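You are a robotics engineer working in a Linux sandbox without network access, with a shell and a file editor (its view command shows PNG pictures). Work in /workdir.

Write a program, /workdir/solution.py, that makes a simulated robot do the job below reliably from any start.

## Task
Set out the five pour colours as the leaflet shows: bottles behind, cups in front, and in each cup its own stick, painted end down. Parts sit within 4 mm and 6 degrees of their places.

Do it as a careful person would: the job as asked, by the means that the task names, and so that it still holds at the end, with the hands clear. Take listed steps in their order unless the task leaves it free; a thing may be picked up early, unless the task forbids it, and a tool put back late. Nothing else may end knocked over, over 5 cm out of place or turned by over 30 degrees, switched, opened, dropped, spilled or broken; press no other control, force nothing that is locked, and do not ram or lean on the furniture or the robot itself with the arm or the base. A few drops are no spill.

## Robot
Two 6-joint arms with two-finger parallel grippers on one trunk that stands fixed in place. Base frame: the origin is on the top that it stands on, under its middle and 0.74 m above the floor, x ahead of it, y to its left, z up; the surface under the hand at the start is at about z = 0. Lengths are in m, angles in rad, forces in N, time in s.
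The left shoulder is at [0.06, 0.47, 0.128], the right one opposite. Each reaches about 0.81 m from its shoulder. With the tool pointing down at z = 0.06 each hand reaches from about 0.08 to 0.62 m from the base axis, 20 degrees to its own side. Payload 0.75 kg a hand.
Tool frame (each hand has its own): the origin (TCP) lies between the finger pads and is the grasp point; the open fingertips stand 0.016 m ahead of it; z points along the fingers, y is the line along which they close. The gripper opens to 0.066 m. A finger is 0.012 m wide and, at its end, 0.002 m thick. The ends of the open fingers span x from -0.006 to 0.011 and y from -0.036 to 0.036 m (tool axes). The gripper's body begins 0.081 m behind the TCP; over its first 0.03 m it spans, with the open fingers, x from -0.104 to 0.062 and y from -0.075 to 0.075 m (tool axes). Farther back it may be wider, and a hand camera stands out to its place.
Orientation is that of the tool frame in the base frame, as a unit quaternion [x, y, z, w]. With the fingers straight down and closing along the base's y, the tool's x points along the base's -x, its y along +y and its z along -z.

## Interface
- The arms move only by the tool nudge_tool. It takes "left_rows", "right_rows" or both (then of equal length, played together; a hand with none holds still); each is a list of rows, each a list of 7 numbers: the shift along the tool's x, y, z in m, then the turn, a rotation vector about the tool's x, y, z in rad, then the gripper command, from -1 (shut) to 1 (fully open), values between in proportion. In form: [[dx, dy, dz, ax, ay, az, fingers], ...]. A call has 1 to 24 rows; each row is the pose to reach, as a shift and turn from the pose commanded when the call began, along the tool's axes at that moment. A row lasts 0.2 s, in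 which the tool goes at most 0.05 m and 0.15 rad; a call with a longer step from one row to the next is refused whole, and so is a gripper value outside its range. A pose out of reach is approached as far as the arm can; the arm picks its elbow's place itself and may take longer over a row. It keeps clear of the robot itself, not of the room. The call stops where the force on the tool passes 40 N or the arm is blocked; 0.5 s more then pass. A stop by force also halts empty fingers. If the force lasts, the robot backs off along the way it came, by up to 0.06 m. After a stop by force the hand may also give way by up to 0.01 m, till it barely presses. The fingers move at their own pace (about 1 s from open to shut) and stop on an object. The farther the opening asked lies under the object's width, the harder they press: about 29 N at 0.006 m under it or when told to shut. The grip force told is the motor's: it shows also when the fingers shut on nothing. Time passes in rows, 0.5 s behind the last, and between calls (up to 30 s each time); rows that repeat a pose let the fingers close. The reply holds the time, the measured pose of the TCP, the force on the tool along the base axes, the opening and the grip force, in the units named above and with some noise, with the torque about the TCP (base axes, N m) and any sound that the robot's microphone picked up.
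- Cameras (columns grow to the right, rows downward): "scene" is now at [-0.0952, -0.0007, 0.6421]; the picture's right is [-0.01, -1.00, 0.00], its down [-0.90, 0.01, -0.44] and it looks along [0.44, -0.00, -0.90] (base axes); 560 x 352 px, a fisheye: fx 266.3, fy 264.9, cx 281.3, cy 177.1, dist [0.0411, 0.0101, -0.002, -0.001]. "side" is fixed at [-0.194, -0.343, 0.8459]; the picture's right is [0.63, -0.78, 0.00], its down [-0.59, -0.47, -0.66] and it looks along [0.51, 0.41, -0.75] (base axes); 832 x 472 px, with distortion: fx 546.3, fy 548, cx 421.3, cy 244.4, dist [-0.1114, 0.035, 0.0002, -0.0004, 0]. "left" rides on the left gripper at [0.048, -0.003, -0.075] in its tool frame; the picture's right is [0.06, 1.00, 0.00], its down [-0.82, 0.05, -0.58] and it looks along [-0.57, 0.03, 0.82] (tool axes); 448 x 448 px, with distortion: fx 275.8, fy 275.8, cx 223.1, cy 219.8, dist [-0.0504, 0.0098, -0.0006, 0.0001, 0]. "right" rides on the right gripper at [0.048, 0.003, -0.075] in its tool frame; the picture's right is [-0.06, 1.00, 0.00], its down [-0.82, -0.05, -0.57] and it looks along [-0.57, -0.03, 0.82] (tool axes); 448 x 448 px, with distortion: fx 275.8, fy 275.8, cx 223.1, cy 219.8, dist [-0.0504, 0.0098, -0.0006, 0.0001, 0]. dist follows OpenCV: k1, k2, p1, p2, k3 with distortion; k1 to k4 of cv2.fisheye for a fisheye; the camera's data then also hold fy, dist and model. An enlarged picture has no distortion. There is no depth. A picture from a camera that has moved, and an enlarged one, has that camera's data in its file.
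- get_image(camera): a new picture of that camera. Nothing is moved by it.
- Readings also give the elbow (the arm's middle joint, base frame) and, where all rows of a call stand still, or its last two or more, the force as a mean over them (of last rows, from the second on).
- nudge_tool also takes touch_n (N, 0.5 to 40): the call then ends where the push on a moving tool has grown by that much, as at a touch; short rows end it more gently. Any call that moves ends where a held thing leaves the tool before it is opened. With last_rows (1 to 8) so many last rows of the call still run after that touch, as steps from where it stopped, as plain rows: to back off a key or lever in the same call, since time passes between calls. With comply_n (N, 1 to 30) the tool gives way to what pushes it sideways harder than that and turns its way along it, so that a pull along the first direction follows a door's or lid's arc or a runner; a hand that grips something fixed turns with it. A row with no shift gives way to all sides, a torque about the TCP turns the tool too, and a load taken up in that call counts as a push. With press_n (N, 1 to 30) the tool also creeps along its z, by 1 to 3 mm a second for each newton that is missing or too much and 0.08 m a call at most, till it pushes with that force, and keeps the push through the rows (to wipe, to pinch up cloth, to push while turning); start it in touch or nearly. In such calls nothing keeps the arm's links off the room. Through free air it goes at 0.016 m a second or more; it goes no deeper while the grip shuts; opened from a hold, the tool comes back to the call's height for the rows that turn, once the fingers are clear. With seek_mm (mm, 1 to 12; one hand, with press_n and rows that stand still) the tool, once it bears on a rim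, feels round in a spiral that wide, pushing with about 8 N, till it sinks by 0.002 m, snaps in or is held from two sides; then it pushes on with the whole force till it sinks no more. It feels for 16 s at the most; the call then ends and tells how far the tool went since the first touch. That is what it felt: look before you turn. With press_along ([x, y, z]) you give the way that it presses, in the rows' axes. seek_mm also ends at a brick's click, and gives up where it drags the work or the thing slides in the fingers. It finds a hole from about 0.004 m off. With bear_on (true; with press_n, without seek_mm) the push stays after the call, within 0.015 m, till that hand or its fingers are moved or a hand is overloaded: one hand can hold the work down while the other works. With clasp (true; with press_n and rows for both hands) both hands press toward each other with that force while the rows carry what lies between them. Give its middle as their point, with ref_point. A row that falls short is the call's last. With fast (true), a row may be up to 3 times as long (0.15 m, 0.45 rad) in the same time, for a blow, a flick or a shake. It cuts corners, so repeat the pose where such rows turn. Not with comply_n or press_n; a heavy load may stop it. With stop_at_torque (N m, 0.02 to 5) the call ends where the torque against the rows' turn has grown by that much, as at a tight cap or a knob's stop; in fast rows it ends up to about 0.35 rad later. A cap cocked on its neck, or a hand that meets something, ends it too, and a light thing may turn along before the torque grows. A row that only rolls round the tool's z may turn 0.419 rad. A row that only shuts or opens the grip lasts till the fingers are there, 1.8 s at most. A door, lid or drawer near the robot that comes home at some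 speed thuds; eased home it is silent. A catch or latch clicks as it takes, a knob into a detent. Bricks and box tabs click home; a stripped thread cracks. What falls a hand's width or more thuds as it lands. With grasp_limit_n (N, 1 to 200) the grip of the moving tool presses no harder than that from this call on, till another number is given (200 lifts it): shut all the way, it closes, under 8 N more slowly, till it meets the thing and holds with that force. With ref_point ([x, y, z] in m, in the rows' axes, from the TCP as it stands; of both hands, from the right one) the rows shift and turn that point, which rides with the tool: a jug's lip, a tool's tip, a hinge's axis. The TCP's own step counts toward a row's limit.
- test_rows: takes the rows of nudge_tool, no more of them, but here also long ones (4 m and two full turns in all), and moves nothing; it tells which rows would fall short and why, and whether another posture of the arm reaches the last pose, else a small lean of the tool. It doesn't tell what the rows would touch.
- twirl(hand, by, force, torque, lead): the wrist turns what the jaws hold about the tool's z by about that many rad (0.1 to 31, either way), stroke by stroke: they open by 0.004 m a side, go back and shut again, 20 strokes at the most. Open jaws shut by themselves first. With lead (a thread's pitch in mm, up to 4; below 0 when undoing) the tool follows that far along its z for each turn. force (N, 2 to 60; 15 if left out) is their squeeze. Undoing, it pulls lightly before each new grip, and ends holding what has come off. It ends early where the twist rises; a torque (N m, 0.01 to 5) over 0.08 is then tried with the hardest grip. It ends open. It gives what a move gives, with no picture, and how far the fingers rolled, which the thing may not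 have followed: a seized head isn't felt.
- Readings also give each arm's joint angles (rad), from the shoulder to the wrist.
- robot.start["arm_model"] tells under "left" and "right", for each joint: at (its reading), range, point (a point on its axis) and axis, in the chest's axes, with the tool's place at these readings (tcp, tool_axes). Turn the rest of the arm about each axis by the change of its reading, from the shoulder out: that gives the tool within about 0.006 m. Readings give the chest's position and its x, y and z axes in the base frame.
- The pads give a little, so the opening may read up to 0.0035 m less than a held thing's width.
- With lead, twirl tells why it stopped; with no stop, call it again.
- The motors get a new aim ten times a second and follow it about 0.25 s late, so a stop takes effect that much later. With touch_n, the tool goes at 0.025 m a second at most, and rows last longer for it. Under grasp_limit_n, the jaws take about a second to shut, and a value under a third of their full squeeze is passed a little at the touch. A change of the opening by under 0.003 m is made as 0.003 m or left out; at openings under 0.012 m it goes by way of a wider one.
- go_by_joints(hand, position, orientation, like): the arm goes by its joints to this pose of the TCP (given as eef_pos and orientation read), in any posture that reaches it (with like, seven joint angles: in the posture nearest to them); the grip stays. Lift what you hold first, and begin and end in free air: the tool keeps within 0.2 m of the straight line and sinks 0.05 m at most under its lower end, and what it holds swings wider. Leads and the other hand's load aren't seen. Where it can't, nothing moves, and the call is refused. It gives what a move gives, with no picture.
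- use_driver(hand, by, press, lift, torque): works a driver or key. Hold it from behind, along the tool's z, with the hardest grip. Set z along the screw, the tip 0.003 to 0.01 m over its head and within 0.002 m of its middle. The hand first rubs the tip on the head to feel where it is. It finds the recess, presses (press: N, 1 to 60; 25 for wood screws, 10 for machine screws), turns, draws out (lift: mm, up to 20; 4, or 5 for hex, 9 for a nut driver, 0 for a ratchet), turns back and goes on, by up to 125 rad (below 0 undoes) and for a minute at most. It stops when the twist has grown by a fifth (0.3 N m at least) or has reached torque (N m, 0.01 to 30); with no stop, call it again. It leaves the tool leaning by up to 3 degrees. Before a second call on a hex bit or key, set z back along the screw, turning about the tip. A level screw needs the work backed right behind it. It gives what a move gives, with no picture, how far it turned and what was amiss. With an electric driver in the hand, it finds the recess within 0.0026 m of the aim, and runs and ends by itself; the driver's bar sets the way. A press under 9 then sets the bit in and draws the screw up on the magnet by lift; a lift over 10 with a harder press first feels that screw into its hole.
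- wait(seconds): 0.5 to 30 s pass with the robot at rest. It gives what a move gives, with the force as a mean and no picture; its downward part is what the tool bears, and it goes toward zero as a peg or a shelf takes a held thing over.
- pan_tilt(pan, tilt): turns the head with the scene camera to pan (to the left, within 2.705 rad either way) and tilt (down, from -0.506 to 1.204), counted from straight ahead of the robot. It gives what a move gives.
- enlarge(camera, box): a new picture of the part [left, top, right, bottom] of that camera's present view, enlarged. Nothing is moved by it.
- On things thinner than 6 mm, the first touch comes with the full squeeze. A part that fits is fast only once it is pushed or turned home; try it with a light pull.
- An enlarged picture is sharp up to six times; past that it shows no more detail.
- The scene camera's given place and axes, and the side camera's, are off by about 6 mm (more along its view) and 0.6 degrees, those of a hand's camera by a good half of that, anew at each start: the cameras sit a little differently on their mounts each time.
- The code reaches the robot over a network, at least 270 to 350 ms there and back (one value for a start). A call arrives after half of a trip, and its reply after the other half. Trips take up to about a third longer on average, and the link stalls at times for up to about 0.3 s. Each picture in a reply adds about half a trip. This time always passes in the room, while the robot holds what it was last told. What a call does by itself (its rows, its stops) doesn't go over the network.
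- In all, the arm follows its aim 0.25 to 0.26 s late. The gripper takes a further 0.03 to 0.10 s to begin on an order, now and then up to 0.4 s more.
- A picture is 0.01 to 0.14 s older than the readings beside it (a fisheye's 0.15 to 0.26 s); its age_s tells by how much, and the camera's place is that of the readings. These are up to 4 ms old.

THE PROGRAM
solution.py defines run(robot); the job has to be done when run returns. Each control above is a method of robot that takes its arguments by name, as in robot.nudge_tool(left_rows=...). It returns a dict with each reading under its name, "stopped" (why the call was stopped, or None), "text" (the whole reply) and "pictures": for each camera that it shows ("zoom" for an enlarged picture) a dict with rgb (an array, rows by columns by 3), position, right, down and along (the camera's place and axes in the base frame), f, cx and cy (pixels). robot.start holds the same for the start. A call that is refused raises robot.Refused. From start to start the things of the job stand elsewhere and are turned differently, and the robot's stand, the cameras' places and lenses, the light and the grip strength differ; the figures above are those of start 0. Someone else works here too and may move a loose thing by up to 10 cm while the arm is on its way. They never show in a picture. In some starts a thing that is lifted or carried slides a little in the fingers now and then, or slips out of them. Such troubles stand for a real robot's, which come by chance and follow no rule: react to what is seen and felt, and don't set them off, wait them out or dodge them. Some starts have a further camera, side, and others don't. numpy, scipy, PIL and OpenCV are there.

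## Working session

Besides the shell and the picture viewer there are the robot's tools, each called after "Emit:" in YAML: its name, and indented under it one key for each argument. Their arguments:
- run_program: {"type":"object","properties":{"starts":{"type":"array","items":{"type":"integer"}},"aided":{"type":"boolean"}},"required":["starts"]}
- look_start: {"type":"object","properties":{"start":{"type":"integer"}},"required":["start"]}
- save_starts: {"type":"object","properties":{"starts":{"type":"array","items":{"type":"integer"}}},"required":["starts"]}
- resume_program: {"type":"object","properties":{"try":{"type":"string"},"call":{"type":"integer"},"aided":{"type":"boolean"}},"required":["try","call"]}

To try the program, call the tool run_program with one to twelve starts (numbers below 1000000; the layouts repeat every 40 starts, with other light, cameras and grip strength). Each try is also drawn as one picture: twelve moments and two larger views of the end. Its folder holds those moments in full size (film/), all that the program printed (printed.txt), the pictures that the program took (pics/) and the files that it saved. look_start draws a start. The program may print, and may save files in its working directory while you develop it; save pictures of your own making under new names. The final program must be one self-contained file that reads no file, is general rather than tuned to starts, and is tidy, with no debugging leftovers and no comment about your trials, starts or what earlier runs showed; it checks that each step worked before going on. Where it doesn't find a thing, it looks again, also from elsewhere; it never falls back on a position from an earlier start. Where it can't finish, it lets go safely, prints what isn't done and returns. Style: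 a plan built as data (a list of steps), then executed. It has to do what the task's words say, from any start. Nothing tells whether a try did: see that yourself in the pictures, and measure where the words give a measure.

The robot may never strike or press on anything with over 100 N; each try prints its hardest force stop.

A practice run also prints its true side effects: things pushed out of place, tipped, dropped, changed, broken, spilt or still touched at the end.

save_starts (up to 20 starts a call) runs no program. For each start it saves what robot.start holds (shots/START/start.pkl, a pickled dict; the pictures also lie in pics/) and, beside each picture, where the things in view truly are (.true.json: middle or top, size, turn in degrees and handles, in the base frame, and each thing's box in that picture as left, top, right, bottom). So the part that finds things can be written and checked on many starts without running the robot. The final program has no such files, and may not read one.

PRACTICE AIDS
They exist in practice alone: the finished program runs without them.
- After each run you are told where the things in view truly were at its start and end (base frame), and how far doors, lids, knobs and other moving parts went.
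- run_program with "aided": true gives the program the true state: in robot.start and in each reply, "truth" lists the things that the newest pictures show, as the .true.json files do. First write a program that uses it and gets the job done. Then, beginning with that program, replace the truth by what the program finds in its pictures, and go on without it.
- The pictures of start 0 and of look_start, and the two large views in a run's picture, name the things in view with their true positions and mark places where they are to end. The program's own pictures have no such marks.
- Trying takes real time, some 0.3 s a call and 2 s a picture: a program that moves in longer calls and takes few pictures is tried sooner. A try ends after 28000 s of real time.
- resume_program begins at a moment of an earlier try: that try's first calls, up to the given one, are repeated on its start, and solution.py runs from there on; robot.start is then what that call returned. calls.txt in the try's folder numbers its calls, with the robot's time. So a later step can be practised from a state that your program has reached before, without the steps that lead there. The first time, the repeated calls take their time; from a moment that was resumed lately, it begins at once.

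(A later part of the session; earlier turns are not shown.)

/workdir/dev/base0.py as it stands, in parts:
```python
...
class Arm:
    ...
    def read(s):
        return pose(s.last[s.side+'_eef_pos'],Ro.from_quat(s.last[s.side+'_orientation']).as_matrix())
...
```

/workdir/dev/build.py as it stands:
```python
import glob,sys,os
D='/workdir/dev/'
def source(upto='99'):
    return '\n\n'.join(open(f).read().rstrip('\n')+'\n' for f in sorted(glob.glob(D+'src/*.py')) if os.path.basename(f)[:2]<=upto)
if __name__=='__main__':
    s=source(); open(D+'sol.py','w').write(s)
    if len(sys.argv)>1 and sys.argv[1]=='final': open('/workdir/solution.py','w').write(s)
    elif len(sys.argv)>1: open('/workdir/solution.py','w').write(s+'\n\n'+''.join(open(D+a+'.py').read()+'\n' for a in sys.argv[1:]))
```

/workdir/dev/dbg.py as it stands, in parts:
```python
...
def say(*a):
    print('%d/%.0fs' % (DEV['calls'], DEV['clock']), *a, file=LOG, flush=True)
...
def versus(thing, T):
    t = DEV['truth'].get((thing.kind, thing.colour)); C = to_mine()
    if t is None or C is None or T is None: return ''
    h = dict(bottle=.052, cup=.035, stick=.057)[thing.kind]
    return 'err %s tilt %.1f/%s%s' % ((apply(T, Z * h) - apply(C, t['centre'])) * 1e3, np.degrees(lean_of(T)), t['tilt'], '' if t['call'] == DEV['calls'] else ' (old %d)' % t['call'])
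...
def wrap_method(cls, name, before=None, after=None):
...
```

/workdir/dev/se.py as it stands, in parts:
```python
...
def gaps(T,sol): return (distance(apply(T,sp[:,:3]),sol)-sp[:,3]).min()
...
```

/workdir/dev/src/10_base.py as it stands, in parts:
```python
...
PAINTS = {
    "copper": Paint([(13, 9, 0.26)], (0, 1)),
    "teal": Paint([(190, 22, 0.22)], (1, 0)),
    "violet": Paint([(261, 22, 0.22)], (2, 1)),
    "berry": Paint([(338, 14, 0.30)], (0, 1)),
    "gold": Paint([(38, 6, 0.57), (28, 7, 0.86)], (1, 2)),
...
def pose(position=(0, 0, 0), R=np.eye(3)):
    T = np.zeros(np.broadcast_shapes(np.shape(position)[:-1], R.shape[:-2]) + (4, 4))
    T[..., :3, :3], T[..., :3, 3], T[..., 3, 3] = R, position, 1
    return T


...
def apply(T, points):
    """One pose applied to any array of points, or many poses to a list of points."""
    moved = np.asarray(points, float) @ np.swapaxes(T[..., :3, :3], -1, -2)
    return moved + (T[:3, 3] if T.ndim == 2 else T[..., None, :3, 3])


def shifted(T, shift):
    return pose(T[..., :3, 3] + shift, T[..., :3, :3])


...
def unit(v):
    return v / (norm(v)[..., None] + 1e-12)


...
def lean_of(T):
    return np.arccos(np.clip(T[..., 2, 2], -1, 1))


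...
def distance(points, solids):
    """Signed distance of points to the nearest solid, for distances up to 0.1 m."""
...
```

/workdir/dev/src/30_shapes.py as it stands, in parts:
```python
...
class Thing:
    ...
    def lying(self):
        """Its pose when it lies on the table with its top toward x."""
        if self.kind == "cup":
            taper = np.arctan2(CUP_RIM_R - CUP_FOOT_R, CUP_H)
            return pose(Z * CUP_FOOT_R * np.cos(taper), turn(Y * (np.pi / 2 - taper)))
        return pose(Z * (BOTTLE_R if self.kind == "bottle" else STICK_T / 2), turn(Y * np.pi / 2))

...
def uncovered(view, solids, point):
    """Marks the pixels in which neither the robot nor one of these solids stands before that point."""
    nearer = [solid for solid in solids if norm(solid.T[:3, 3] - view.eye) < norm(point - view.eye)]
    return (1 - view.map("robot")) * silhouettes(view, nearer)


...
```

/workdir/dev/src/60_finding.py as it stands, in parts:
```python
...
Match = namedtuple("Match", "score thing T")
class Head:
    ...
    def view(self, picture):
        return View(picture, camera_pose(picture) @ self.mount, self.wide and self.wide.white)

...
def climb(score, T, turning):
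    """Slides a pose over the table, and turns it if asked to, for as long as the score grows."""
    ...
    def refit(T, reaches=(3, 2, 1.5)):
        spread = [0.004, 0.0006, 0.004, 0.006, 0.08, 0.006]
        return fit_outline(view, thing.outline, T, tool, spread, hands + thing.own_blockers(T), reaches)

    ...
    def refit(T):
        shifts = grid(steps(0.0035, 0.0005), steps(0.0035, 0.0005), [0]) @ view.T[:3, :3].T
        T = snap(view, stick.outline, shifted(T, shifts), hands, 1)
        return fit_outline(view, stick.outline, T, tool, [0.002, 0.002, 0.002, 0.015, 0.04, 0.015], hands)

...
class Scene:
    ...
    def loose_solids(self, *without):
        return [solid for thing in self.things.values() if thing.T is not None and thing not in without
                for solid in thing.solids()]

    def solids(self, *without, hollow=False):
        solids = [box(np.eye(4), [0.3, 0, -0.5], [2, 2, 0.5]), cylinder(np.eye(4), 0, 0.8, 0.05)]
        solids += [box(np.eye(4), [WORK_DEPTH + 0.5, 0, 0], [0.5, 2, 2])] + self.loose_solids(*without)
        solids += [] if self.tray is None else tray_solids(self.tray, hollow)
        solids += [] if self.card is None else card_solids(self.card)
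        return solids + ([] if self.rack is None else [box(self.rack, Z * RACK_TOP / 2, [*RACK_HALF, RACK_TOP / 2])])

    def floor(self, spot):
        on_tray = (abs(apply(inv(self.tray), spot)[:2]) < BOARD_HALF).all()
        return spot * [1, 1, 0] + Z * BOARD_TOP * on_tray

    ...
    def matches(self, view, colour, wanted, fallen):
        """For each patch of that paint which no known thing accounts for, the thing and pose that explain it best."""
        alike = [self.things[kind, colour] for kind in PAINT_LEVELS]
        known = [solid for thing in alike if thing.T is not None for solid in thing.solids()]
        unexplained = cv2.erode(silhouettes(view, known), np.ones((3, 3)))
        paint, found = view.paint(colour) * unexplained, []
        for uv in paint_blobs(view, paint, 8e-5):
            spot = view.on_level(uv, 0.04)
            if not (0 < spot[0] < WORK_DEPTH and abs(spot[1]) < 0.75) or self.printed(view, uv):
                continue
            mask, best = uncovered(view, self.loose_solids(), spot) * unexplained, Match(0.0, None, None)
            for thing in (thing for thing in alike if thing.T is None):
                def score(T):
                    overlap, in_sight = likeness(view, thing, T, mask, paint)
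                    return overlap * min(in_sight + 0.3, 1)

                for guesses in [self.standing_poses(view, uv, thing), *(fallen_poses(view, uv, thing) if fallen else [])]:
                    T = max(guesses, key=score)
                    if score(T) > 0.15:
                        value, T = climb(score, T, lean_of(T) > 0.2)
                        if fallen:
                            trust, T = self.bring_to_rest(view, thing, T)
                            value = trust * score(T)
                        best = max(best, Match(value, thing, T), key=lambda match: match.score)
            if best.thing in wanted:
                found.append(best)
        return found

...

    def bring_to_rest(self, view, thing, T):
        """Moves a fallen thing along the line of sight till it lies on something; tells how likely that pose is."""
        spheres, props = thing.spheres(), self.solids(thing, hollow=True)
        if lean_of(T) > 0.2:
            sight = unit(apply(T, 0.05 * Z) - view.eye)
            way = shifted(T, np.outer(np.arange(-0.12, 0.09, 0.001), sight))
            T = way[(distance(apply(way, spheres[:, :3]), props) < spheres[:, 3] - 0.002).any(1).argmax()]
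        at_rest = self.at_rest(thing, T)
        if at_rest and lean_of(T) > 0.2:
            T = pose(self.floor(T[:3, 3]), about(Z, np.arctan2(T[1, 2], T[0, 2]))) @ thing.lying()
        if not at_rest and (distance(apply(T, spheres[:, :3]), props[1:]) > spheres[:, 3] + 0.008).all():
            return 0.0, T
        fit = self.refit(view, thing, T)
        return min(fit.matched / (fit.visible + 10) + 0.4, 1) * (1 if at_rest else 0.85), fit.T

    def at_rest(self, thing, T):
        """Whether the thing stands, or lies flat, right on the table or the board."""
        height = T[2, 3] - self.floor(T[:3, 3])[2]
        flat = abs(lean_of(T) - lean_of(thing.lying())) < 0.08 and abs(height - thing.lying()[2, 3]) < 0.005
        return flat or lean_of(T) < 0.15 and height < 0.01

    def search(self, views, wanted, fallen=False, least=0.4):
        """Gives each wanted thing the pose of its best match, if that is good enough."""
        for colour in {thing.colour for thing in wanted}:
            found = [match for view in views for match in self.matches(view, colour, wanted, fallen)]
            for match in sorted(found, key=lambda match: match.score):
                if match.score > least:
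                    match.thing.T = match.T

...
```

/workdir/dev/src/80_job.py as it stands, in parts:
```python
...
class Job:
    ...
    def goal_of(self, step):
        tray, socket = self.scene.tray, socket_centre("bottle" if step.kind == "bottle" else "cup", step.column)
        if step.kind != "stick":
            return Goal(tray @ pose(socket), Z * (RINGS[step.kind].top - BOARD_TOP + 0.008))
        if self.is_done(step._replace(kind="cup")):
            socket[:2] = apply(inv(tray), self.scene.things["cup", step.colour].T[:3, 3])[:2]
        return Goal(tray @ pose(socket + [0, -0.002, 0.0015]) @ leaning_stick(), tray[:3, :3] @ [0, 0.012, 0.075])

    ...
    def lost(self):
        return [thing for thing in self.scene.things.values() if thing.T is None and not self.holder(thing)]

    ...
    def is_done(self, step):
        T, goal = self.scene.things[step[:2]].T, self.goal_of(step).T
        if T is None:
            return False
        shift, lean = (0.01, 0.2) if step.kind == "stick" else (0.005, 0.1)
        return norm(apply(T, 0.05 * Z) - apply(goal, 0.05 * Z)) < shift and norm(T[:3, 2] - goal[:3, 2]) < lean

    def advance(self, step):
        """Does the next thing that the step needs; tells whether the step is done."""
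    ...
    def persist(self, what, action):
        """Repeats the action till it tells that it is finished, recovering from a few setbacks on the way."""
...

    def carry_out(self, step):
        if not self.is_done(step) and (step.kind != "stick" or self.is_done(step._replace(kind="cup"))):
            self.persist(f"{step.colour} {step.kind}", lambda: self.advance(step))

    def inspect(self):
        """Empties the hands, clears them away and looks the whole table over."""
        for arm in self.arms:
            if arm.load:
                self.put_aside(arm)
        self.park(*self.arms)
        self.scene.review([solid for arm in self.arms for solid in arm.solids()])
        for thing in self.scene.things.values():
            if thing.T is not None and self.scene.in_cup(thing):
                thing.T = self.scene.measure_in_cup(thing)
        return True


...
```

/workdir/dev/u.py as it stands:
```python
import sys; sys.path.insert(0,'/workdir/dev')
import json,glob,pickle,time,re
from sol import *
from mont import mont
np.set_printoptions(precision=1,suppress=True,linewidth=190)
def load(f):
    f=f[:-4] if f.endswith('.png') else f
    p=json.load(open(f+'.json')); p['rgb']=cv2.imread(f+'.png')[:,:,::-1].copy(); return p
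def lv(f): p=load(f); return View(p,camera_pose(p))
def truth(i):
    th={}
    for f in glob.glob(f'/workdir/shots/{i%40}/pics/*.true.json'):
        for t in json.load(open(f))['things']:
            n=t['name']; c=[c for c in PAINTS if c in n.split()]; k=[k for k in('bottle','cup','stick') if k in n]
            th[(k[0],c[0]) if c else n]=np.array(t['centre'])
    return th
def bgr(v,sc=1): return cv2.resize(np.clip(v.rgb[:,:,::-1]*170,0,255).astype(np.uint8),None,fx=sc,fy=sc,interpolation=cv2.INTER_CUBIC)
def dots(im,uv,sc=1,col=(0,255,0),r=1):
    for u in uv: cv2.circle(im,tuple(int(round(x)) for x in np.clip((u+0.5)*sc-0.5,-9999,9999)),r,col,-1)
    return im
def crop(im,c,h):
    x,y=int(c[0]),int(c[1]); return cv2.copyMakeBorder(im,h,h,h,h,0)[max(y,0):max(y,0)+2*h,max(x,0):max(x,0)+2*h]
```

```bash
cd /workdir/dev; cat dbg.py; cat fa.py
```

```text
# ---- development recorder
import pickle, time, traceback, os, sys
np.set_printoptions(precision=1, suppress=True, linewidth=200)
LOG = open('log.txt', 'w'); REC = []; DEV = dict(calls=0, pic=0, truth={}, job=None, clock=0, t0=time.time())
def say(*a):
    print('%d/%.0fs' % (DEV['calls'], DEV['clock']), *a, file=LOG, flush=True)
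class Spy:
    def __init__(s, r):
        s.r = r; s.start = dict(r.start); s.Refused = r.Refused
        if r.start.get('clock', 0) > 1:
            s.start = dict(r.wait(seconds=0.5)); s.start['pictures'] = {c: r.get_image(camera=c)['pictures'][c] for c in ('left', 'right')}
        s.take(s.start)
    def take(s, reply):
        DEV['clock'] = reply.get('clock', DEV['clock'])
        t = reply.get('truth')
        if t is not None:
            t = t['things'] if isinstance(t, dict) and 'things' in t else t
            for x in t:
                n = x['name']; c = [c for c in PAINTS if c in n.split()]; k = [k for k in ('bottle', 'cup', 'stick') if k in n]
                DEV['truth'][(k[0], c[0]) if c else n] = dict(x, call=DEV['calls'])
            DEV.setdefault('first', dict(DEV['truth']))
    def __getattr__(s, name):
        def call(**k):
            DEV['calls'] += 1
            try: reply = getattr(s.r, name)(**k)
            except s.r.Refused as e:
                say('REFUSED', name, e); raise
            s.take(reply)
            for p in reply.get('pictures', {}).values(): p['call'] = DEV['calls']; DEV['last'] = p
            if reply.get('stopped') or 'out of reach' in reply.get('text', '') or 'sound' in reply.get('text', '').lower() or 'heard' in reply.get('text', '').lower(): say('REPLY', name, 'STOPPED', reply.get('stopped'), [l for l in reply['text'].split('\n') if not l.startswith(('left_', 'right_', 'chest', 'head', 'clock'))][:6].__repr__()[:500])
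            DEV['reply'] = reply
            return reply
        return call
def to_mine():
    f = DEV.get('first', {}).get(('stick', 'teal'))
    if f is None or DEV['job'].scene.tray is None: return None
    return DEV['job'].scene.tray @ inv(pose([0.2965, 0.15 + round((f['centre'][1] - 0.037) / 0.05) * 0.05, 0]))
def versus(thing, T):
    t = DEV['truth'].get((thing.kind, thing.colour)); C = to_mine()
    if t is None or C is None or T is None: return ''
    h = dict(bottle=.052, cup=.035, stick=.057)[thing.kind]
    return 'err %s tilt %.1f/%s%s' % ((apply(T, Z * h) - apply(C, t['centre'])) * 1e3, np.degrees(lean_of(T)), t['tilt'], '' if t['call'] == DEV['calls'] else ' (old %d)' % t['call'])
_vinit = View.__init__
def vinit(s, picture, *a, **k):
    _vinit(s, picture, *a, **k); s.picture = picture
View.__init__ = vinit
_fit = fit_outline
def fit_outline(view, outline, T, frame, spread, solids=(), reaches=(3, 2, 1.5)):
    f = _fit(view, outline, T, frame, spread, solids, reaches)
    who = getattr(outline, '__self__', None); name = outline.__name__ if who is None else who.kind + '_' + who.colour
    im = cv2.resize(np.asarray(view.picture['rgb'])[:, :, ::-1], None, fx=2, fy=2, interpolation=cv2.INTER_CUBIC).copy()
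    for TT, col in ((T, (0, 0, 255)), (f.T, (0, 255, 0))):
        for u in project_outline(view, outline, TT, solids)[1]: cv2.circle(im, (int(u[0] * 2 + 1), int(u[1] * 2 + 1)), 1, col, -1)
    os.makedirs('fits', exist_ok=True); cv2.imwrite('fits/%03d_%s.jpg' % (view.picture.get('call', 0), name), im, [1, 85])
    say('   fit', name, f.matched, '%.2f' % f.share, 'moved', offset(T, f.T) * 1e3, versus(who, f.T) if who else '')
    return f
def keep(kind, view, **k):
    REC.append(dict(kind=kind, picture=view.picture, T=view.T.copy(), white=view.white, truth={a: dict(b) for a, b in DEV['truth'].items()}, C=to_mine(), tray=DEV['job'].scene.tray,
                    things={a: b.T for a, b in DEV['job'].scene.things.items()}, rack=DEV['job'].scene.rack, card=DEV['job'].scene.card, **k))
def wrap_method(cls, name, before=None, after=None):
    f = getattr(cls, name, None)
    if f is None: return
    def g(s, *a, **k):
        if before: before(s, *a, **k)
        r = f(s, *a, **k)
        if after: after(r, s, *a, **k)
        return r
    setattr(cls, name, g)
def force(a): return np.array(DEV['reply'].get(a.side + '_ft_force', [0, 0, 0]))
wrap_method(Arm, 'glide', after=lambda r, s, *T, **k: say('      glide', s.side[0], offset(s.T, T[-1]) * 1e3, 'F', force(s), 'w %.1f' % (s.width * 1e3)))
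wrap_method(Arm, 'settle', after=lambda r, s, T, *a, **k: say('      settle', s.side[0], offset(s.T, T) * 1e3, 'F', force(s), 'w %.1f' % (s.width * 1e3)))
wrap_method(Scene, 'measure_in_cup', after=lambda r, s, t: say('   INCUP', t, None if r is None else (r[:3, 3] - s.things['cup', t.colour].T[:3, 3]) * 1e3, versus(t, r), DEV['truth'].get(('stick', t.colour), {}).get('yaw')))
wrap_method(Arm, 'set_fingers', after=lambda r, s, *a, **k: say('   fingers', s.side, '%.1f' % (s.width * 1e3), DEV['reply'].get(s.side + '_grip_force'), force(s)))
def _lb(s, view, *a): DEV['before'] = s.T; keep('learn', view, side=s.side, q=s.q, mount=s.mount, tool=s.T)
wrap_method(Arm, 'learn', _lb, lambda r, s, *a: say('   learn', s.side, r, offset(DEV['before'], s.T) * 1e3, (s.faults * 1e3).round().astype(int).tolist()))
def _look(r, s):
    keep('look', r, side=s.side, q=s.q, mount=s.mount, tool=s.T, load=s.load and (s.load.kind, s.load.colour), hold=s.hold, width=s.width, reading=s.reading)
wrap_method(Arm, 'look', after=_look)
wrap_method(Head, 'zoom', after=lambda r, s, *a: keep('zoom', r, arms=[dict(T=x.T, q=x.q, load=x.load and (x.load.kind, x.load.colour), hold=x.hold, width=x.width) for x in DEV['job'].arms]))
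wrap_method(Job, '__init__', before=lambda s, r: DEV.update(job=s))
wrap_method(Job, 'travel', after=lambda r, s, arm, T, *a: say('   travel', arm.side, arm.T[:3, 3] * 1e3, 'miss', offset(arm.T, T) * 1e3))
wrap_method(Job, 'carry_out', lambda s, st: s.is_done(st) or say('STEP', st, 'real %.0f' % (time.time() - DEV['t0'])))
wrap_method(Job, 'pick', lambda s, t, c: say(' PICK', c.arm.side, t, 'tilt %.0f cost %.1f' % (np.degrees(np.arctan2(-c.grasp[2, 0], -c.grasp[2, 2])), c.cost), t.T[:3, 3] * 1e3, versus(t, t.T)))
wrap_method(Job, 'place', lambda s, arm, g, *a: say(' PLACE', arm.side, arm.load, g.T[:3, 3] * 1e3))
wrap_method(Job, 'hand_over', lambda s, arm, *a: say(' HANDOVER', arm.side))
def _hb(s, arm, *a): DEV['hold'] = arm.hold
wrap_method(Job, 'look_at_load', _hb, lambda r, s, arm, *a: say('   hold', r, offset(DEV['hold'], arm.hold) * 1e3))
wrap_method(Scene, 'survey', after=lambda r, s: [say(s.order, s.tray[:3, 3] * 1e3)] + [say('  ', t, versus(t, t.T) if t.T is not None else None) for t in s.things.values()])
wrap_method(Scene, 'review', after=lambda r, s, *a: r and say('  REVIEW', [(str(t), versus(t, t.T)) for t in r]))
wrap_method(Job, 'locate', after=lambda r, s: say('  LOCATE lost', [str(t) for t in s.lost()]))
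wrap_method(Job, 'recover', after=lambda r, s: say('  RECOVERED', [str(a.load) for a in s.arms]))
_tinit = Trouble.__init__
def tinit(s, *a):
    _tinit(s, *a); say('TROUBLE', *a)
Trouble.__init__ = tinit
_run = run
def _shut(s, arm):
    for i in range(2):
        arm.set_fingers(0, grasp_limit_n=20); arm.set_fingers(FULL_OPEN if i else 0.026)
if os.path.exists('/workdir/dev/shut.txt'): wrap_method(Job, 'calibrate', _shut)
def run(robot):
    try: _run(Spy(robot))
    except Exception:
        say(traceback.format_exc()); print(traceback.format_exc()[-500:])
    say('END real %.0f' % (time.time() - DEV['t0'])); print('calls', DEV['calls'], 'real %.0f' % (time.time() - DEV['t0']))
    pickle.dump(REC, open('rec.pkl', 'wb'))
# ---- state snapshots for resume_program: /workdir/dev/resume.txt names a state file
def _dump(s, st):
    d = dict(arms=[{k: ([tuple(x) for x in v] if k == 'sightings' else v) for k, v in vars(a).items() if k not in ('robot', 'load', 'how')} for a in s.arms],
             scene={k: v for k, v in vars(s.scene).items() if k not in ('head', 'things')}, things={k: t.T for k, t in s.scene.things.items()},
             mount=s.head.mount, first=DEV.get('first'), truth=DEV['truth'], calls=DEV['calls'])
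    os.makedirs('states', exist_ok=True); pickle.dump(d, open('states/%03d_%s_%s.pkl' % (DEV['calls'], st.kind, st.colour), 'wb'))
wrap_method(Job, 'carry_out', _dump)
_prepare = Job.prepare
def prepare(s):
    f = '/workdir/dev/resume.txt'
    if DEV['clock'] < 1 or not os.path.exists(f): return _prepare(s)
    d = pickle.load(open(open(f).read().strip(), 'rb'))
    for a, x in zip(s.arms, d['arms']): vars(a).update(x, anchored=False, mishaps=[]); a.note(s.robot.start); a.sightings = [Sighting(*y) for y in a.sightings]
    vars(s.scene).update(d['scene']); s.head.mount = d['mount']; DEV['calls'] = d['calls']
    if d['first']: DEV['first'] = d['first']; DEV['truth'] = d['truth']
    for k, T in d['things'].items(): s.scene.things[k].T = T
    s.head.look()
    return True
Job.prepare = prepare
# offline test of finding fallen things: fa.py run...
from u import *
import sol
H=dict(bottle=.052,cup=.035,stick=.057)
def scene_of(e):
    sc=Scene(None); sc.tray,sc.rack,sc.card=e['tray'],e['rack'],e['card']
    for k,T in e['things'].items(): sc.things[k].T=T
    return sc
def fallen(e):
    for k,t in e['truth'].items():
        if isinstance(k,tuple) and t['tilt']>12 and not(k[0]=='stick' and t['tilt']<35): yield k,t
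ims=[]
for run in sys.argv[1:]:
    R=pickle.load(open(f'/workdir/runs/{run}/rec.pkl','rb')); seen=set()
    for e in R:
        if e['kind']!='zoom' or e['C'] is None: continue
        held=[a['load'] for a in e['arms']]
        for k,t in fallen(e):
            if k in held or t['call']!=e['picture'].get('call'): continue
            v=View(e['picture'],e['T'],e['white']); c=apply(e['C'],t['centre']); key=(k,tuple(np.round(t['centre'],2)),round(v.scale(c),-2))
            if key in seen or not v.holds(v.px(c),40): continue
            seen.add(key); sc=scene_of(e); th=sc.things[k]; th.T=None; t0=time.time(); m=sc.matches(v,k[1],[th],True); m.sort(key=lambda m:-m.score)
            im=bgr(v)
            if m:
                T=m[0].T; f=sc.refit(v,th,T); dots(im,project_outline(v,th.outline,T,[])[1])
                print(run,t['call'],k,'sc %.1f'%(v.scale(c)/1e3),[round(float(x.score),2) for x in m],'share %.2f'%f.share,'err',(apply(T,Z*H[k[0]])-c)*1e3,'lean %.0f/%d'%(np.degrees(lean_of(T)),t['tilt']),'%.1fs'%(time.time()-t0))
            else: print(run,t['call'],k,'NONE',c)
            h=int(v.scale(c)*.085); im=cv2.resize(crop(im,v.px(c),h),(300,300)); cv2.putText(im,'%s %d'%(run[-7:],t['call']),(2,14),0,.5,(0,255,255)); ims.append(im)
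ims+=[0*ims[0]]*(-len(ims)%6); cv2.imwrite('m.png',np.concatenate([np.concatenate(ims[i:i+6],1) for i in range(0,len(ims),6)][:6]))
```

```bash
cd /workdir/dev; cat u.py; ls ../runs | tail -30; python3 - <<'E'
import re
p='src/60_finding.py'; s=open(p).read()
old=s[s.index("    def bring_to_rest("):s.index("    def at_rest(")]
new='''    def gaps(self, thing, T):
        """How far the thing, at each of these poses, is from touching anything else."""
        spheres = thing.spheres()
        return (distance(apply(T, spheres[:, :3]), self.solids(thing, hollow=True)) - spheres[:, 3]).min(-1)

    def resting_poses(self, view, thing, T):
        """Where along the line of sight the thing can rest: on the first thing that it meets, or flat on the ground."""
        if lean_of(T) < 0.2:
            return [T]
        way = shifted(T, np.outer(np.arange(-0.12, 0.09, 0.001), unit(apply(T, 0.05 * Z) - view.eye)))
        first = way[(self.gaps(thing, way) < -0.002).argmax()]
        flat = [each for each in way if abs(self.height(thing, each)) < 0.0005 and self.at_rest(thing, each)]
        return flat[:1] + ([] if self.at_rest(thing, first) else [first])

    def trust(self, view, thing, T):
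        """How well the thing's outline fits near T, and how credible it is that it rests there; and the fitted pose."""
        fit = self.refit(view, thing, T)
        credible = (1 if self.at_rest(thing, T) else 0.85) * (-0.005 < self.gaps(thing, fit.T) < 0.008)
        return credible * min(fit.matched / (fit.visible + 10) + 0.4, 1), fit.T

    def height(self, thing, T):
        """How far the thing is above where it would stand, or lie flat, on the table or the board."""
        return T[2, 3] - self.floor(apply(T, 0.05 * Z))[2] - (thing.lying()[2, 3] if lean_of(T) > 0.8 else 0)

'''
s=s.replace(old,new)
old=s[s.index("    def at_rest("):s.index("    def search(")]
new='''    def at_rest(self, thing, T):
        """Whether the thing stands, or lies flat, right on the table or the board."""
        flat = abs(lean_of(T) - lean_of(thing.lying())) < 0.08 and abs(self.height(thing, T)) < 0.005
        return flat or lean_of(T) < 0.15 and self.height(thing, T) < 0.01

'''
s=s.replace(old,new)
old=s[s.index("                    if score(T) > 0.15:"):s.index("            if best.thing in wanted:")]
new='''                    if score(T) > 0.15:
                        value, T = climb(score, T, lean_of(T) > 0.2)
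                        if not fallen:
                            rivals.append(Match(value, thing, T))
                        for rest in self.resting_poses(view, thing, T) if fallen else []:
                            trust, rest = self.trust(view, thing, rest)
                            rivals.append(Match(trust * score(rest), thing, rest))
            best = max(rivals, key=lambda match: match.score)
'''
s=s.replace(old,new).replace("mask, best = uncovered(view, self.loose_solids(), spot) * unexplained, Match(0.0, None, None)","mask, rivals = uncovered(view, self.loose_solids(), spot) * unexplained, [Match(0.0, None, None)]")
open(p,'w').write(s)
E
python3 build.py; timeout 560 python3 fa.py $(cd ../runs; ls -d 020_start24 017_start20 015_start5 021* 2>/dev/null)
```

```text
import sys; sys.path.insert(0,'/workdir/dev')
import json,glob,pickle,time,re
from sol import *
from mont import mont
np.set_printoptions(precision=1,suppress=True,linewidth=190)
def load(f):
    f=f[:-4] if f.endswith('.png') else f
    p=json.load(open(f+'.json')); p['rgb']=cv2.imread(f+'.png')[:,:,::-1].copy(); return p
def lv(f): p=load(f); return View(p,camera_pose(p))
def truth(i):
    th={}
    for f in glob.glob(f'/workdir/shots/{i%40}/pics/*.true.json'):
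        for t in json.load(open(f))['things']:
            n=t['name']; c=[c for c in PAINTS if c in n.split()]; k=[k for k in('bottle','cup','stick') if k in n]
            th[(k[0],c[0]) if c else n]=np.array(t['centre'])
    return th
def bgr(v,sc=1): return cv2.resize(np.clip(v.rgb[:,:,::-1]*170,0,255).astype(np.uint8),None,fx=sc,fy=sc,interpolation=cv2.INTER_CUBIC)
def dots(im,uv,sc=1,col=(0,255,0),r=1):
    for u in uv: cv2.circle(im,tuple(int(round(x)) for x in np.clip((u+0.5)*sc-0.5,-9999,9999)),r,col,-1)
    return im
def crop(im,c,h):
    x,y=int(c[0]),int(c[1]); return cv2.copyMakeBorder(im,h,h,h,h,0)[max(y,0):max(y,0)+2*h,max(x,0):max(x,0)+2*h]
015_start13
015_start4
015_start5
015_start7
015_start8
016_start1
016_start8
017_start10
017_start11
017_start12
017_start14
017_start15
017_start16
017_start17
017_start18
017_start19
017_start20
017_start21
017_start22
018_start20
019_start20
020_start10
020_start13
020_start19
020_start20
020_start22
020_start23
020_start24
020_start5
021_start24
015_start5 255 ('bottle', 'copper') sc 0.8 [0.19] share 0.56 err [-28.8 -18.3  32.7] lean 103/90 1.6s
015_start5 426 ('bottle', 'copper') sc 1.4 [0.67, 0.67] share 0.67 err [-1.   0.7  0.2] lean 90/90 2.6s
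015_start5 450 ('bottle', 'copper') sc 1.8 [0.2] share 0.17 err [-51.4  -0.4  30.4] lean 47/90 0.7s
015_start5 578 ('bottle', 'copper') sc 1.6 [0.51] share 0.59 err [-1.   0.6 -0.1] lean 90/90 7.2s
015_start5 591 ('bottle', 'copper') sc 1.7 [0.71, 0.7] share 0.64 err [-2.2 -0.3  0.6] lean 90/90 2.6s
017_start20 337 ('cup', 'gold') sc 1.0 [0.68] share 0.47 err [-1.4 -1.3  0.1] lean 83/84 0.9s
017_start20 338 ('cup', 'gold') sc 0.9 [0.64] share 0.49 err [-0.5 -2.3 -0.1] lean 81/84 0.9s
017_start20 637 ('cup', 'teal') sc 1.0 [0.77] share 0.59 err [-0.4  2.5  1.4] lean 79/84 0.9s
017_start20 758 ('cup', 'gold') sc 1.0 [0.47] share 0.31 err [-12.4   9.2  -3.2] lean 0/39 1.1s
017_start20 759 ('cup', 'gold') sc 0.8 [0.52] share 0.30 err [-17.1   7.5   8.2] lean 32/39 1.1s
017_start20 883 ('cup', 'berry') sc 1.0 [0.71] share 0.47 err [-2.5 -2.4  3.3] lean 80/84 1.0s
017_start20 884 ('cup', 'berry') sc 0.8 [0.7] share 0.55 err [-2.1 -2.5  2.7] lean 80/84 0.9s
017_start20 1002 ('cup', 'teal') sc 1.0 [0.67] share 0.61 err [-0.3  3.5  2.8] lean 74/84 0.8s
017_start20 1047 ('cup', 'teal') sc 0.9 [0.58] share 0.47 err [ 0.6  2.2 -1.1] lean 56/60 1.1s
017_start20 1176 ('cup', 'copper') sc 0.8 [0.65] share 0.50 err [-0.2  1.1  0.4] lean 84/84 0.9s
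017_start20 1214 ('cup', 'gold') sc 2.1 [0.45] share 0.25 err [-17.3   8.3   8. ] lean 34/39 2.2s
017_start20 1225 ('cup', 'berry') sc 2.2 [0.71] share 0.51 err [-3.9 -1.1  5.6] lean 84/84 1.1s
017_start20 1243 ('cup', 'berry') sc 1.2 [0.82] share 0.53 err [-0.2 -1.4  0.5] lean 82/84 1.0s
017_start20 1243 ('stick', 'gold') sc 1.2 [0.81] share 0.85 err [-1.3 -0.6  0.8] lean 89/90 1.0s
017_start20 1245 ('cup', 'berry') sc 1.4 [0.84] share 0.61 err [-0.9 -1.3  0.2] lean 82/84 1.0s
017_start20 1245 ('stick', 'gold') sc 1.3 [0.81] share 0.85 err [-1.1 -0.6  0.7] lean 89/90 1.1s
017_start20 1255 ('cup', 'berry') sc 1.0 [0.78] share 0.54 err [-0.4 -1.6  2.4] lean 80/84 1.0s
017_start20 1255 ('stick', 'gold') sc 1.0 [0.81] share 0.86 err [-0.7 -0.6  0.4] lean 89/90 2.1s
017_start20 1256 ('cup', 'berry') sc 0.8 [0.77] share 0.58 err [ 0.2 -1.5  1.7] lean 80/84 0.9s
017_start20 1256 ('cup', 'gold') NONE [ 0.2 -0.8 -0.7]
017_start20 1256 ('stick', 'gold') sc 0.8 [0.82] share 0.85 err [-0.8 -0.5  0.5] lean 89/90 1.9s
017_start20 1260 ('cup', 'copper') sc 0.7 [0.64] share 0.45 err [-0.3  4.7  0.7] lean 84/84 0.8s
017_start20 1260 ('stick', 'gold') sc 0.9 [0.83] share 0.91 err [-0.9  3.2  0.8] lean 89/90 2.0s
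017_start20 1261 ('cup', 'berry') sc 0.4 [0.74] share 0.60 err [-0.3  0.5  1.8] lean 81/84 1.0s
017_start20 1261 ('cup', 'gold') NONE [ 0.2 -0.8 -0.7]
017_start20 1261 ('stick', 'gold') sc 0.4 [0.75] share 0.84 err [1.2 3.1 0.4] lean 90/90 2.1s
017_start20 1264 ('cup', 'copper') sc 0.6 [0.67] share 0.51 err [-2.3 -2.5  0.9] lean 83/84 0.9s
017_start20 1265 ('cup', 'berry') sc 0.9 [0.81] share 0.59 err [-2.7 -6.1  2. ] lean 80/84 1.0s
017_start20 1298 ('cup', 'berry') sc 2.2 [0.73] share 0.49 err [-0.4 -1.6  0.2] lean 82/84 1.1s
017_start20 1298 ('stick', 'gold') sc 2.1 [0.85] share 0.89 err [-2.  -0.2 -0.1] lean 92/90 2.5s
017_start20 1670 ('cup', 'copper') sc 0.5 [0.68] share 0.54 err [-2.1 -2.7  0.8] lean 83/84 1.0s
017_start20 2144 ('cup', 'copper') sc 1.0 [0.61] share 0.41 err [-1.1  1.   1.4] lean 83/84 1.0s
017_start20 2203 ('stick', 'gold') sc 2.2 [0.83] share 0.82 err [-1.  -0.5  0.3] lean 90/90 2.6s
020_start24 83 ('bottle', 'violet') sc 0.9 [0.73, 0.73, 0.12] share 0.76 err [1.  1.  0.4] lean 90/90 2.5s
020_start24 346 ('bottle', 'violet') sc 0.9 [0.72, 0.71, 0.11] share 0.76 err [0.5 1.  0.7] lean 90/90 2.8s
020_start24 408 ('bottle', 'violet') sc 0.9 [0.72, 0.71, 0.11] share 0.77 err [-0.6  1.9  1.7] lean 89/90 2.7s
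020_start24 571 ('bottle', 'violet') sc 1.3 [0.75, 0.75] share 0.72 err [-0.5  1.6  1.5] lean 90/90 2.7s
020_start24 630 ('stick', 'berry') sc 1.3 [0.81, 0.43] share 0.92 err [ 1.   0.6 -0.4] lean 90/90 2.1s
020_start24 631 ('stick', 'berry') sc 1.2 [0.83] share 0.95 err [ 0.9  0.7 -0.2] lean 90/90 1.1s
020_start24 635 ('stick', 'berry') sc 1.0 [0.83, 0.45] share 0.99 err [ 1.1  0.6 -0.5] lean 90/90 2.0s
020_start24 636 ('stick', 'berry') sc 0.8 [0.83, 0.37] share 1.00 err [ 1.2  0.6 -0.7] lean 90/90 2.1s
020_start24 709 ('stick', 'berry') sc 2.1 [0.82] share 0.84 err [0.8 0.5 0.1] lean 90/90 1.2s
021_start24 713 ('stick', 'berry') sc 1.0 [0.83, 0.41] share 0.97 err [ 1.1  0.5 -0.5] lean 90/90 2.2s
021_start24 714 ('bottle', 'violet') sc 0.9 [0.73, 0.71, 0.11] share 0.76 err [-0.3  1.4  1.5] lean 90/90 2.8s
021_start24 714 ('stick', 'berry') sc 0.8 [0.83, 0.37] share 1.00 err [ 1.2  0.6 -0.8] lean 90/90 1.8s
021_start24 763 ('stick', 'berry') sc 1.0 [0.83, 0.42] share 0.96 err [ 0.4  0.  -0.4] lean 90/90 1.9s
021_start24 764 ('stick', 'berry') sc 0.8 [0.83, 0.36] share 1.00 err [ 0.3  0.3 -0.2] lean 90/90 1.8s
021_start24 788 ('stick', 'berry') sc 1.0 [0.83, 0.41] share 1.00 err [0.9 0.6 0.2] lean 90/90 1.9s
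021_start24 789 ('stick', 'berry') sc 0.8 [0.84, 0.38] share 0.99 err [ 1.4  0.4 -1. ] lean 90/90 1.8s
021_start24 807 ('bottle', 'violet') sc 2.1 [0.75, 0.74] share 0.62 err [-0.3  1.   1.3] lean 90/90 2.3s
021_start24 817 ('stick', 'berry') sc 1.0 [0.83, 0.45] share 0.99 err [ 0.9 -0.1 -0.6] lean 90/90 1.8s
021_start24 818 ('stick', 'berry') sc 0.8 [0.83, 0.37] share 1.00 err [ 1.  -0.1 -0.9] lean 90/90 1.8s
```

```bash
cd /workdir/dev; python3 - <<'E'
p='dbg.py'; s=open(p).read()
s=s.replace("after=lambda r, s, t: say('   INCUP', t, None if r is None else (r[:3, 3] - s.things['cup', t.colour].T[:3, 3]) * 1e3,","after=lambda r, s, t, c=None: (r is not None or c is None) and say('   INCUP', t, c, None if r is None else (r[:3, 3] - (c or s.things['cup', t.colour]).T[:3, 3]) * 1e3,")
s=s.replace("wrap_method(Job, 'hand_over',","for _n in ('make_room', 'put_aside', 'secure'): wrap_method(Job, _n, lambda s, a, _n=_n: say(' ' + _n.upper(), getattr(a, 'load', a)))\nwrap_method(Job, 'hand_over',")
s=s.replace("after=lambda r, s: say('  LOCATE lost', [str(t) for t in s.lost()]))","before=lambda s: DEV.update(lost=s.lost()), after=lambda r, s: say('  LOCATE', [(str(t), None if t.T is None else (t.T[:3, 3] * 1e3, versus(t, t.T))) for t in DEV['lost']]))")
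s=s.replace("            try: reply = getattr(s.r, name)(**k)\n","            try: reply = DEV['chaos'](s.r, k) if name == 'nudge_tool' and 'chaos' in DEV else getattr(s.r, name)(**k)\n")
open(p,'w').write(s)
p='src/80_job.py'; s=open(p).read()
old=s[s.index("    def carry_out("):s.index("    def inspect(")]
new='''    def is_ready(self, step):
        """Whether a stick's cup is in its place, or nothing else is in the place of a bottle or cup."""
        if step.kind == "stick":
            return self.is_done(step._replace(kind="cup"))
        thing = self.scene.things[step[:2]]
        return distance(apply(self.goal_of(step).T, thing.spheres()[:, :3]), self.scene.loose_solids(thing)).min() > 0.002

    def carry_out(self, step):
        if not self.is_done(step) and self.is_ready(step):
            self.persist(f"{step.colour} {step.kind}", lambda: self.advance(step))

'''
s=s.replace(old,new)
open(p,'w').write(s)
E
cat > chaos.py <<'E'
# ---- induced drops, for testing the recovery only; /workdir/dev/chaos.txt lists the kinds
def _chaos_setup(s, r):
    seed = int(abs(sum(r.start['left_eef_pos'])) * 1e4) + int(abs(sum(r.start['right_eef_pos'])) * 1e4)
    rng = np.random.default_rng(seed); kinds = open('/workdir/dev/chaos.txt').read().split()
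    doomed = {(k, list(PAINTS)[rng.integers(5)]): rng.uniform(2, 10) for k in kinds}; since = {}
    say('DOOMED', doomed)
    def chaos(robot, k):
        side = 'left' if 'left_rows' in k else 'right'; arm = [a for a in s.arms if a.side == side][0]
        key = arm.load and (arm.load.kind, arm.load.colour)
        if key in doomed and arm.opening == 0:
            since.setdefault(key, DEV['clock']); rows = k[side + '_rows']; n = int((since[key] + doomed[key] - DEV['clock']) / 0.2)
            if n < len(rows):
                del doomed[key]; rows = rows[:max(n, 1)]; last = rows[-1][:6] + [min(2 * (arm.width + 0.008) / 0.066 - 1, 1)]
                robot.nudge_tool(**{side + '_rows': rows + [last] * 2})
                reply = dict(robot.nudge_tool(**{side + '_rows': [[0] * 6 + [-1]]})); reply['stopped'] = 'the held thing left the tool (induced)'
                say('CHAOS', key, 'at', np.array(reply[side + '_eef_pos']) * 1e3)
                return reply
        return robot.nudge_tool(**k)
    DEV['chaos'] = chaos
wrap_method(Job, '__init__', after=lambda _, s, r: _chaos_setup(s, r))
E
python3 build.py dbg; (timeout 560 python3 sim.py 0 7 0 > s1.txt 2>&1 & timeout 560 python3 sim.py 20 27 0 > s2.txt 2>&1; wait); cat s1.txt s2.txt | cut -c1-200
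```

```text
0 0.00 undone [] t 34 route 23 max 3.6 way 41.9 top 0.17 34 ['hand:vios', 'hand:gols']
1 0.00 undone [] t 37 route 27 max 7.1 way 41.5 top 0.17 34 ['hand:vios', 'hand:gols']
2 -0.10 undone [] t 38 route 27 max 7.0 way 42.2 top 0.19 34 ['hand:vios', 'hand:cops']
3 0.00 undone [] t 31 route 23 max 4.3 way 41.2 top 0.17 34 ['hand:vios']
4 0.00 undone [] t 36 route 29 max 7.3 way 40.7 top 0.17 34 ['hand:vios']
5 0.00 undone [] t 34 route 26 max 6.4 way 39.8 top 0.17 32 ['hand:vios']
6 -0.05 undone [] t 39 route 28 max 4.9 way 41.8 top 0.17 34 ['hand:vios', 'hand:cops']
Counter({'stops3': 143, 'stops2': 91, 'stops4': 87, 'stops5': 17, 'stops7': 1})
20 -0.10 undone [] t 41 route 28 max 5.3 way 43.9 top 0.19 34 ['hand:vios', 'hand:cops', 'hand:bers']
21 0.00 undone [] t 32 route 24 max 5.5 way 40.7 top 0.17 32 ['hand:vios']
22 -0.05 undone [] t 44 route 33 max 7.7 way 41.8 top 0.19 34 ['hand:vios', 'hand:cops']
23 -0.10 undone [] t 43 route 32 max 6.0 way 43.9 top 0.21 34 ['hand:vios', 'hand:cops', 'hand:bers']
24 -0.10 undone [] t 39 route 26 max 4.2 way 41.5 top 0.19 32 ['GAP -3 teab pick/pick/glide', 'hand:vios', 'hand:cops', 'hand:bers']
25 0.00 undone [] t 33 route 24 max 5.2 way 39.1 top 0.18 34 ['hand:vios']
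26 -0.05 undone [] t 30 route 23 max 4.6 way 41.3 top 0.18 32 ['hand:vios', 'hand:cops']
Counter({'stops3': 142, 'stops2': 90, 'stops4': 83, 'stops5': 21, 'stops6': 5})
```

```bash
cd /workdir/dev; cat sim.py; V=1 timeout 500 python3 sim.py 24 25 0 | cut -c1-200 | head -40
```

```text
# kinematic dry run of the whole job on the saved layouts: sim.py first last [seed]
from off import *
import collections,traceback
rng=np.random.default_rng(0); ST=collections.Counter(); G={}
def follow(s,path):
    path=np.array(path); job=G['job']; s.width=s.opening or s.width
    if G.get('check',1):
        sol_=[x for x in job.obstacles(s,G.get('skip'))]
        gap=s.clearance(path,hand_spheres(max(s.opening,s.width)),sol_).min()
        if gap<-0.002 and 'D' in os.environ: print(s.clearance(path,hand_spheres(max(s.opening,s.width)),sol_)*1e3, s.opening,s.width)
        if gap<-0.002: G['log'].append('GAP %.0f %s %s'%(gap*1e3,G['what'],'/'.join(f.name for f in traceback.extract_stack()[-4:-1])))
    G['way']+=norm(np.diff(np.r_[[s.q],path],axis=0)*JOINT_LEVERS).sum()
    if s.load: G['top']=max(G['top'],apply(s.pose_at(path)@s.hold,[[0,0,0]])[:,0,2].max())
    s.q=path[-1]+rng.normal(size=6)*.001
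Arm.follow=follow; Arm.look=lambda s:None; Arm.learn=lambda s,*a:True
def fingers(s,o,**k): s.opening=o; s.width=o or G['width']
Arm.set_fingers=fingers
_take=Job.take
def take(s,arm,thing,T,c):
    G['width']=c.how.width; G['skip']=thing; _take(s,arm,thing,T,c); G['skip']=None
Job.take=take
Job.look_at_load=lambda s,a,v=None:True
Scene.review=lambda s,h:[]; Scene.measure=lambda s,v,t,T,r:T
Scene.measure_in_cup=lambda s,t:pose(s.things['cup',t.colour].T[:3,3])@leaning_stick()
def recover(s):
    for a in s.arms: a.mishaps.append(a.q)
Job.recover=recover
def locate(s):
    for t in s.lost(): t.T=G['T0'][t.kind,t.colour]
Job.locate=locate
_route=sol.route
def route(*a):
    t=time.time()
    try: r=_route(*a); ST['stops%d'%len(r)]+=1; return r
    finally: G['rt'].append(time.time()-t)
sol.route=route
_t=Trouble.__init__
def ti(s,*a): _t(s,*a); G['log'].append('T:'+a[0]+' @'+G['what'])
Trouble.__init__=ti
sol.print=lambda *a:None
for n in('hand_over','put_aside'):
    def w(n=n,f=getattr(Job,n)):
        def g(s,*a): G['log'].append(n[:4]+':'+G['what']); return f(s,*a)
        return g
    setattr(Job,n,w())
_pick=Job.pick
def pick(s,t,c): G['picks'].append('%s%s%d(%.1f)'%(c.arm.side[0],t.kind[0],tilt(c.grasp),c.cost)); _pick(s,t,c)
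Job.pick=pick
_place=Job.place
def place(s,a,g,grasp): G['picks'].append('>%s%.1f'%('_' if lean_of(g.T)>.8 else '^' if g.T[2,3]<.008 else '',s.leaving(a,g).cost)); _place(s,a,g,grasp)
Job.place=place
def make(i,seed=0):
    global rng
    rng=np.random.default_rng(i*100+seed)
    sc,arms,shift=world(i); job=Job.__new__(Job); job.scene,job.arms,job.sought=sc,arms,[]; job.robot=type("R",(),dict(Refused=KeyError))
    job.head=sc.head=type('H',(),dict(zoom=lambda *a:None))()
    for a in arms:
        T=a.T; a.faults=rng.normal(size=18)*FAULT_SPREAD*np.r_[[.5]*9,[.9]*3,[.5]*6]; a.q=a.joints_for(T)
    G.update(job=job,log=[],rt=[],way=0,top=0,picks=[],what='',T0={k:t.T for k,t in sc.things.items()},skip=None); return job,shift
if __name__=='__main__':
  for i in range(int(sys.argv[1]),int(sys.argv[2])):
    job,shift=make(i,int(sys.argv[3]) if len(sys.argv)>3 else 0); t0=time.time(); plan=[s for s in make_plan(job.scene) if job.scene.things[s[:2]].T is not None and (s.kind!='stick' or job.scene.things['cup',s.colour].T is not None)]
    job.sought=job.lost(); Job.locate=lambda s:[setattr(t,'T',G['T0'][t.kind,t.colour]) for t in s.lost()]
    for st in plan: G['what']=st.colour[:3]+st.kind[0]; job.carry_out(st)
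    print(i,'%.2f'%shift,'undone',[s.colour+s.kind for s in plan if not job.is_done(s)],'t %.0f route %.0f max %.1f way %.1f top %.2f'%(time.time()-t0,sum(G['rt']),max(G['rt']),G['way'],G['top']),' '.join(G['picks']) if 'V' in os.environ else len(G['picks']),G['log'],flush=True)
  print(ST)
24 -0.10 undone [] t 31 route 22 max 3.8 way 41.5 top 0.19 rb10(0.5) >0.4 rb0(0.4) >0.4 rb20(5.7) >^0.1 lb0(0.5) >0.3 rb0(0.4) >0.4 lb30(1.2) >0.5 lc20(0.5) >0.3 lc10(0.5) >0.4 lc10(0.5) >0.4 lc10(0.5
Counter({'stops3': 18, 'stops4': 14, 'stops2': 14, 'stops5': 3, 'stops6': 1})
```

```bash
cd /workdir/dev; D=1 timeout 500 python3 sim.py 24 25 0 | cut -c1-300 | head; grep -n -A12 "STEP.*teal.*col" ../runs/020_start24/log.txt | head -30 | cut -c1-200
```

```text
[-2.6  0.4  2.7  2.7] 0 0.031
24 -0.10 undone [] t 29 route 20 max 3.8 way 41.5 top 0.19 32 ['GAP -3 teab pick/pick/glide', 'hand:vios', 'hand:cops', 'hand:bers']
Counter({'stops3': 18, 'stops4': 14, 'stops2': 14, 'stops5': 3, 'stops6': 1})
149:164/330s STEP Step(kind='bottle', colour='teal', column=1) real 227
150-165/330s  PICK right the teal bottle tilt 30 cost 0.9 [ 580.6 -161.5    0. ] err [0.2 0.3 0. ] tilt 0.0/0
151-167/338s    travel right [ 556.5 -180.2  119.9] miss [-1.7  3.6 -0.1  1.1  3.7  6.4]
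152-169/338s    fit bottle_teal 112 0.68 moved [ 0.5  0.6 -0.8  1.7 -6.2 -0. ] err [ 1.4 -0.2 -0.8] tilt 0.4/0
153-170/343s       glide r [ 0.1  0.6  0.8  6.9 -2.3  0.4] F [-8.3 -5.5  0.4] w 55.9
154-170/343s       settle r [ 0.1  0.6  0.8  6.9 -2.3  0.4] F [-8.3 -5.5  0.4] w 55.9
155-171/345s    fingers right 27.5 13.2 [-4.4 -2.8  1.3]
156-172/347s       glide r [ 0.8  0.   1.8  3.1 -1.6 -2.6] F [ 2.1  0.  -6.2] w 27.5
157-173/347s    fit bottle_teal 67 0.63 moved [-1.3  2.4 -0.  -2.7 -9.5 -1.3] err [ 0.7 -0.5 -0.7] tilt 0.8/0
158-173/347s    fit bottle_teal 58 0.56 moved [-1.4  2.3  0.   6.7  8.6 -0.7] err [ 1.7 -0.9 -1.1] tilt 0.5/0
159-173/347s    fit bottle_teal 34 0.29 moved [  0.7   0.4  -0.1  15.7 -14.5  -0.8] err [11.9  2.1 -5.4] tilt 3.8/0
160-173/347s    fit bottle_teal 69 0.62 moved [-0.  -0.1  0.2  0.9 -3.  -0. ] err [ 0.5 -0.6 -0.5] tilt 0.9/0
161-173/347s    hold True [-0.1  2.6 -0.1  7.4 -9.9 -2.8]
--
374:294/592s STEP Step(kind='cup', colour='teal', column=1) real 447
375-295/592s  PICK left the teal cup tilt 10 cost 0.4 [477.5 347.    0. ] err [2.5 0.4 0. ] tilt 0.0/0
376-297/601s    travel left [472.4 348.5 107.8] miss [-0.3  0.4 -0.   0.7 -1.6 -1.6]
377-299/601s    fit cup_teal 89 0.64 moved [-0.5  0.7 -0.1  6.4  8.7 -0. ] err [ 0.2  0.9 -0.1] tilt 0.6/0
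378-300/605s       glide l [-0.9  1.2 -1.2 -0.3  2.1 -1.4] F [ 1.7 -0.9  3.2] w 66.0
379-300/605s       settle l [-0.9  1.2 -1.2 -0.3  2.1 -1.4] F [ 1.7 -0.9  3.2] w 66.0
380-301/607s    fingers left 50.2 5.2 [ 2.8 -1.1  5.1]
381-302/609s       glide l [-0.2 -0.1  1.2  0.3 -4.   0.4] F [ 0.7 -0.6 -4.4] w 49.9
382-303/609s    fit cup_teal 19 0.15 moved [  16.7   -4.8   43.5 -245.6 -717.7   17. ] err [ 41.2 -13.1  -5.1] tilt 82.8/0
383-303/609s    fit cup_teal 77 0.65 moved [ 0.1  0.3  0.2  3.  -3.8 -0.1] err [ 0.6  1.  -1. ] tilt 0.7/0
384-303/609s    fit cup_teal 77 0.65 moved [ 0.1  0.3  0.2  3.  -3.8 -0.1] err [ 0.6  1.  -1. ] tilt 0.7/0
385-303/609s    fit cup_teal 29 0.22 moved [ 0.6 -0.8 -2.1  3.5 13.2 -2.7] err [ 41.9 -13.8  -6.8] tilt 82.0/0
386-303/609s    hold True [-0.5  0.3  0.8 -4.  -2.6  0.7]
--
473:400/782s STEP Step(kind='stick', colour='teal', column=1) real 587
474-403/793s    travel right [ 251.3 -517.7  279.6] miss [-1.3  0.7  0.4  2.2  4.7 -3.3]
```

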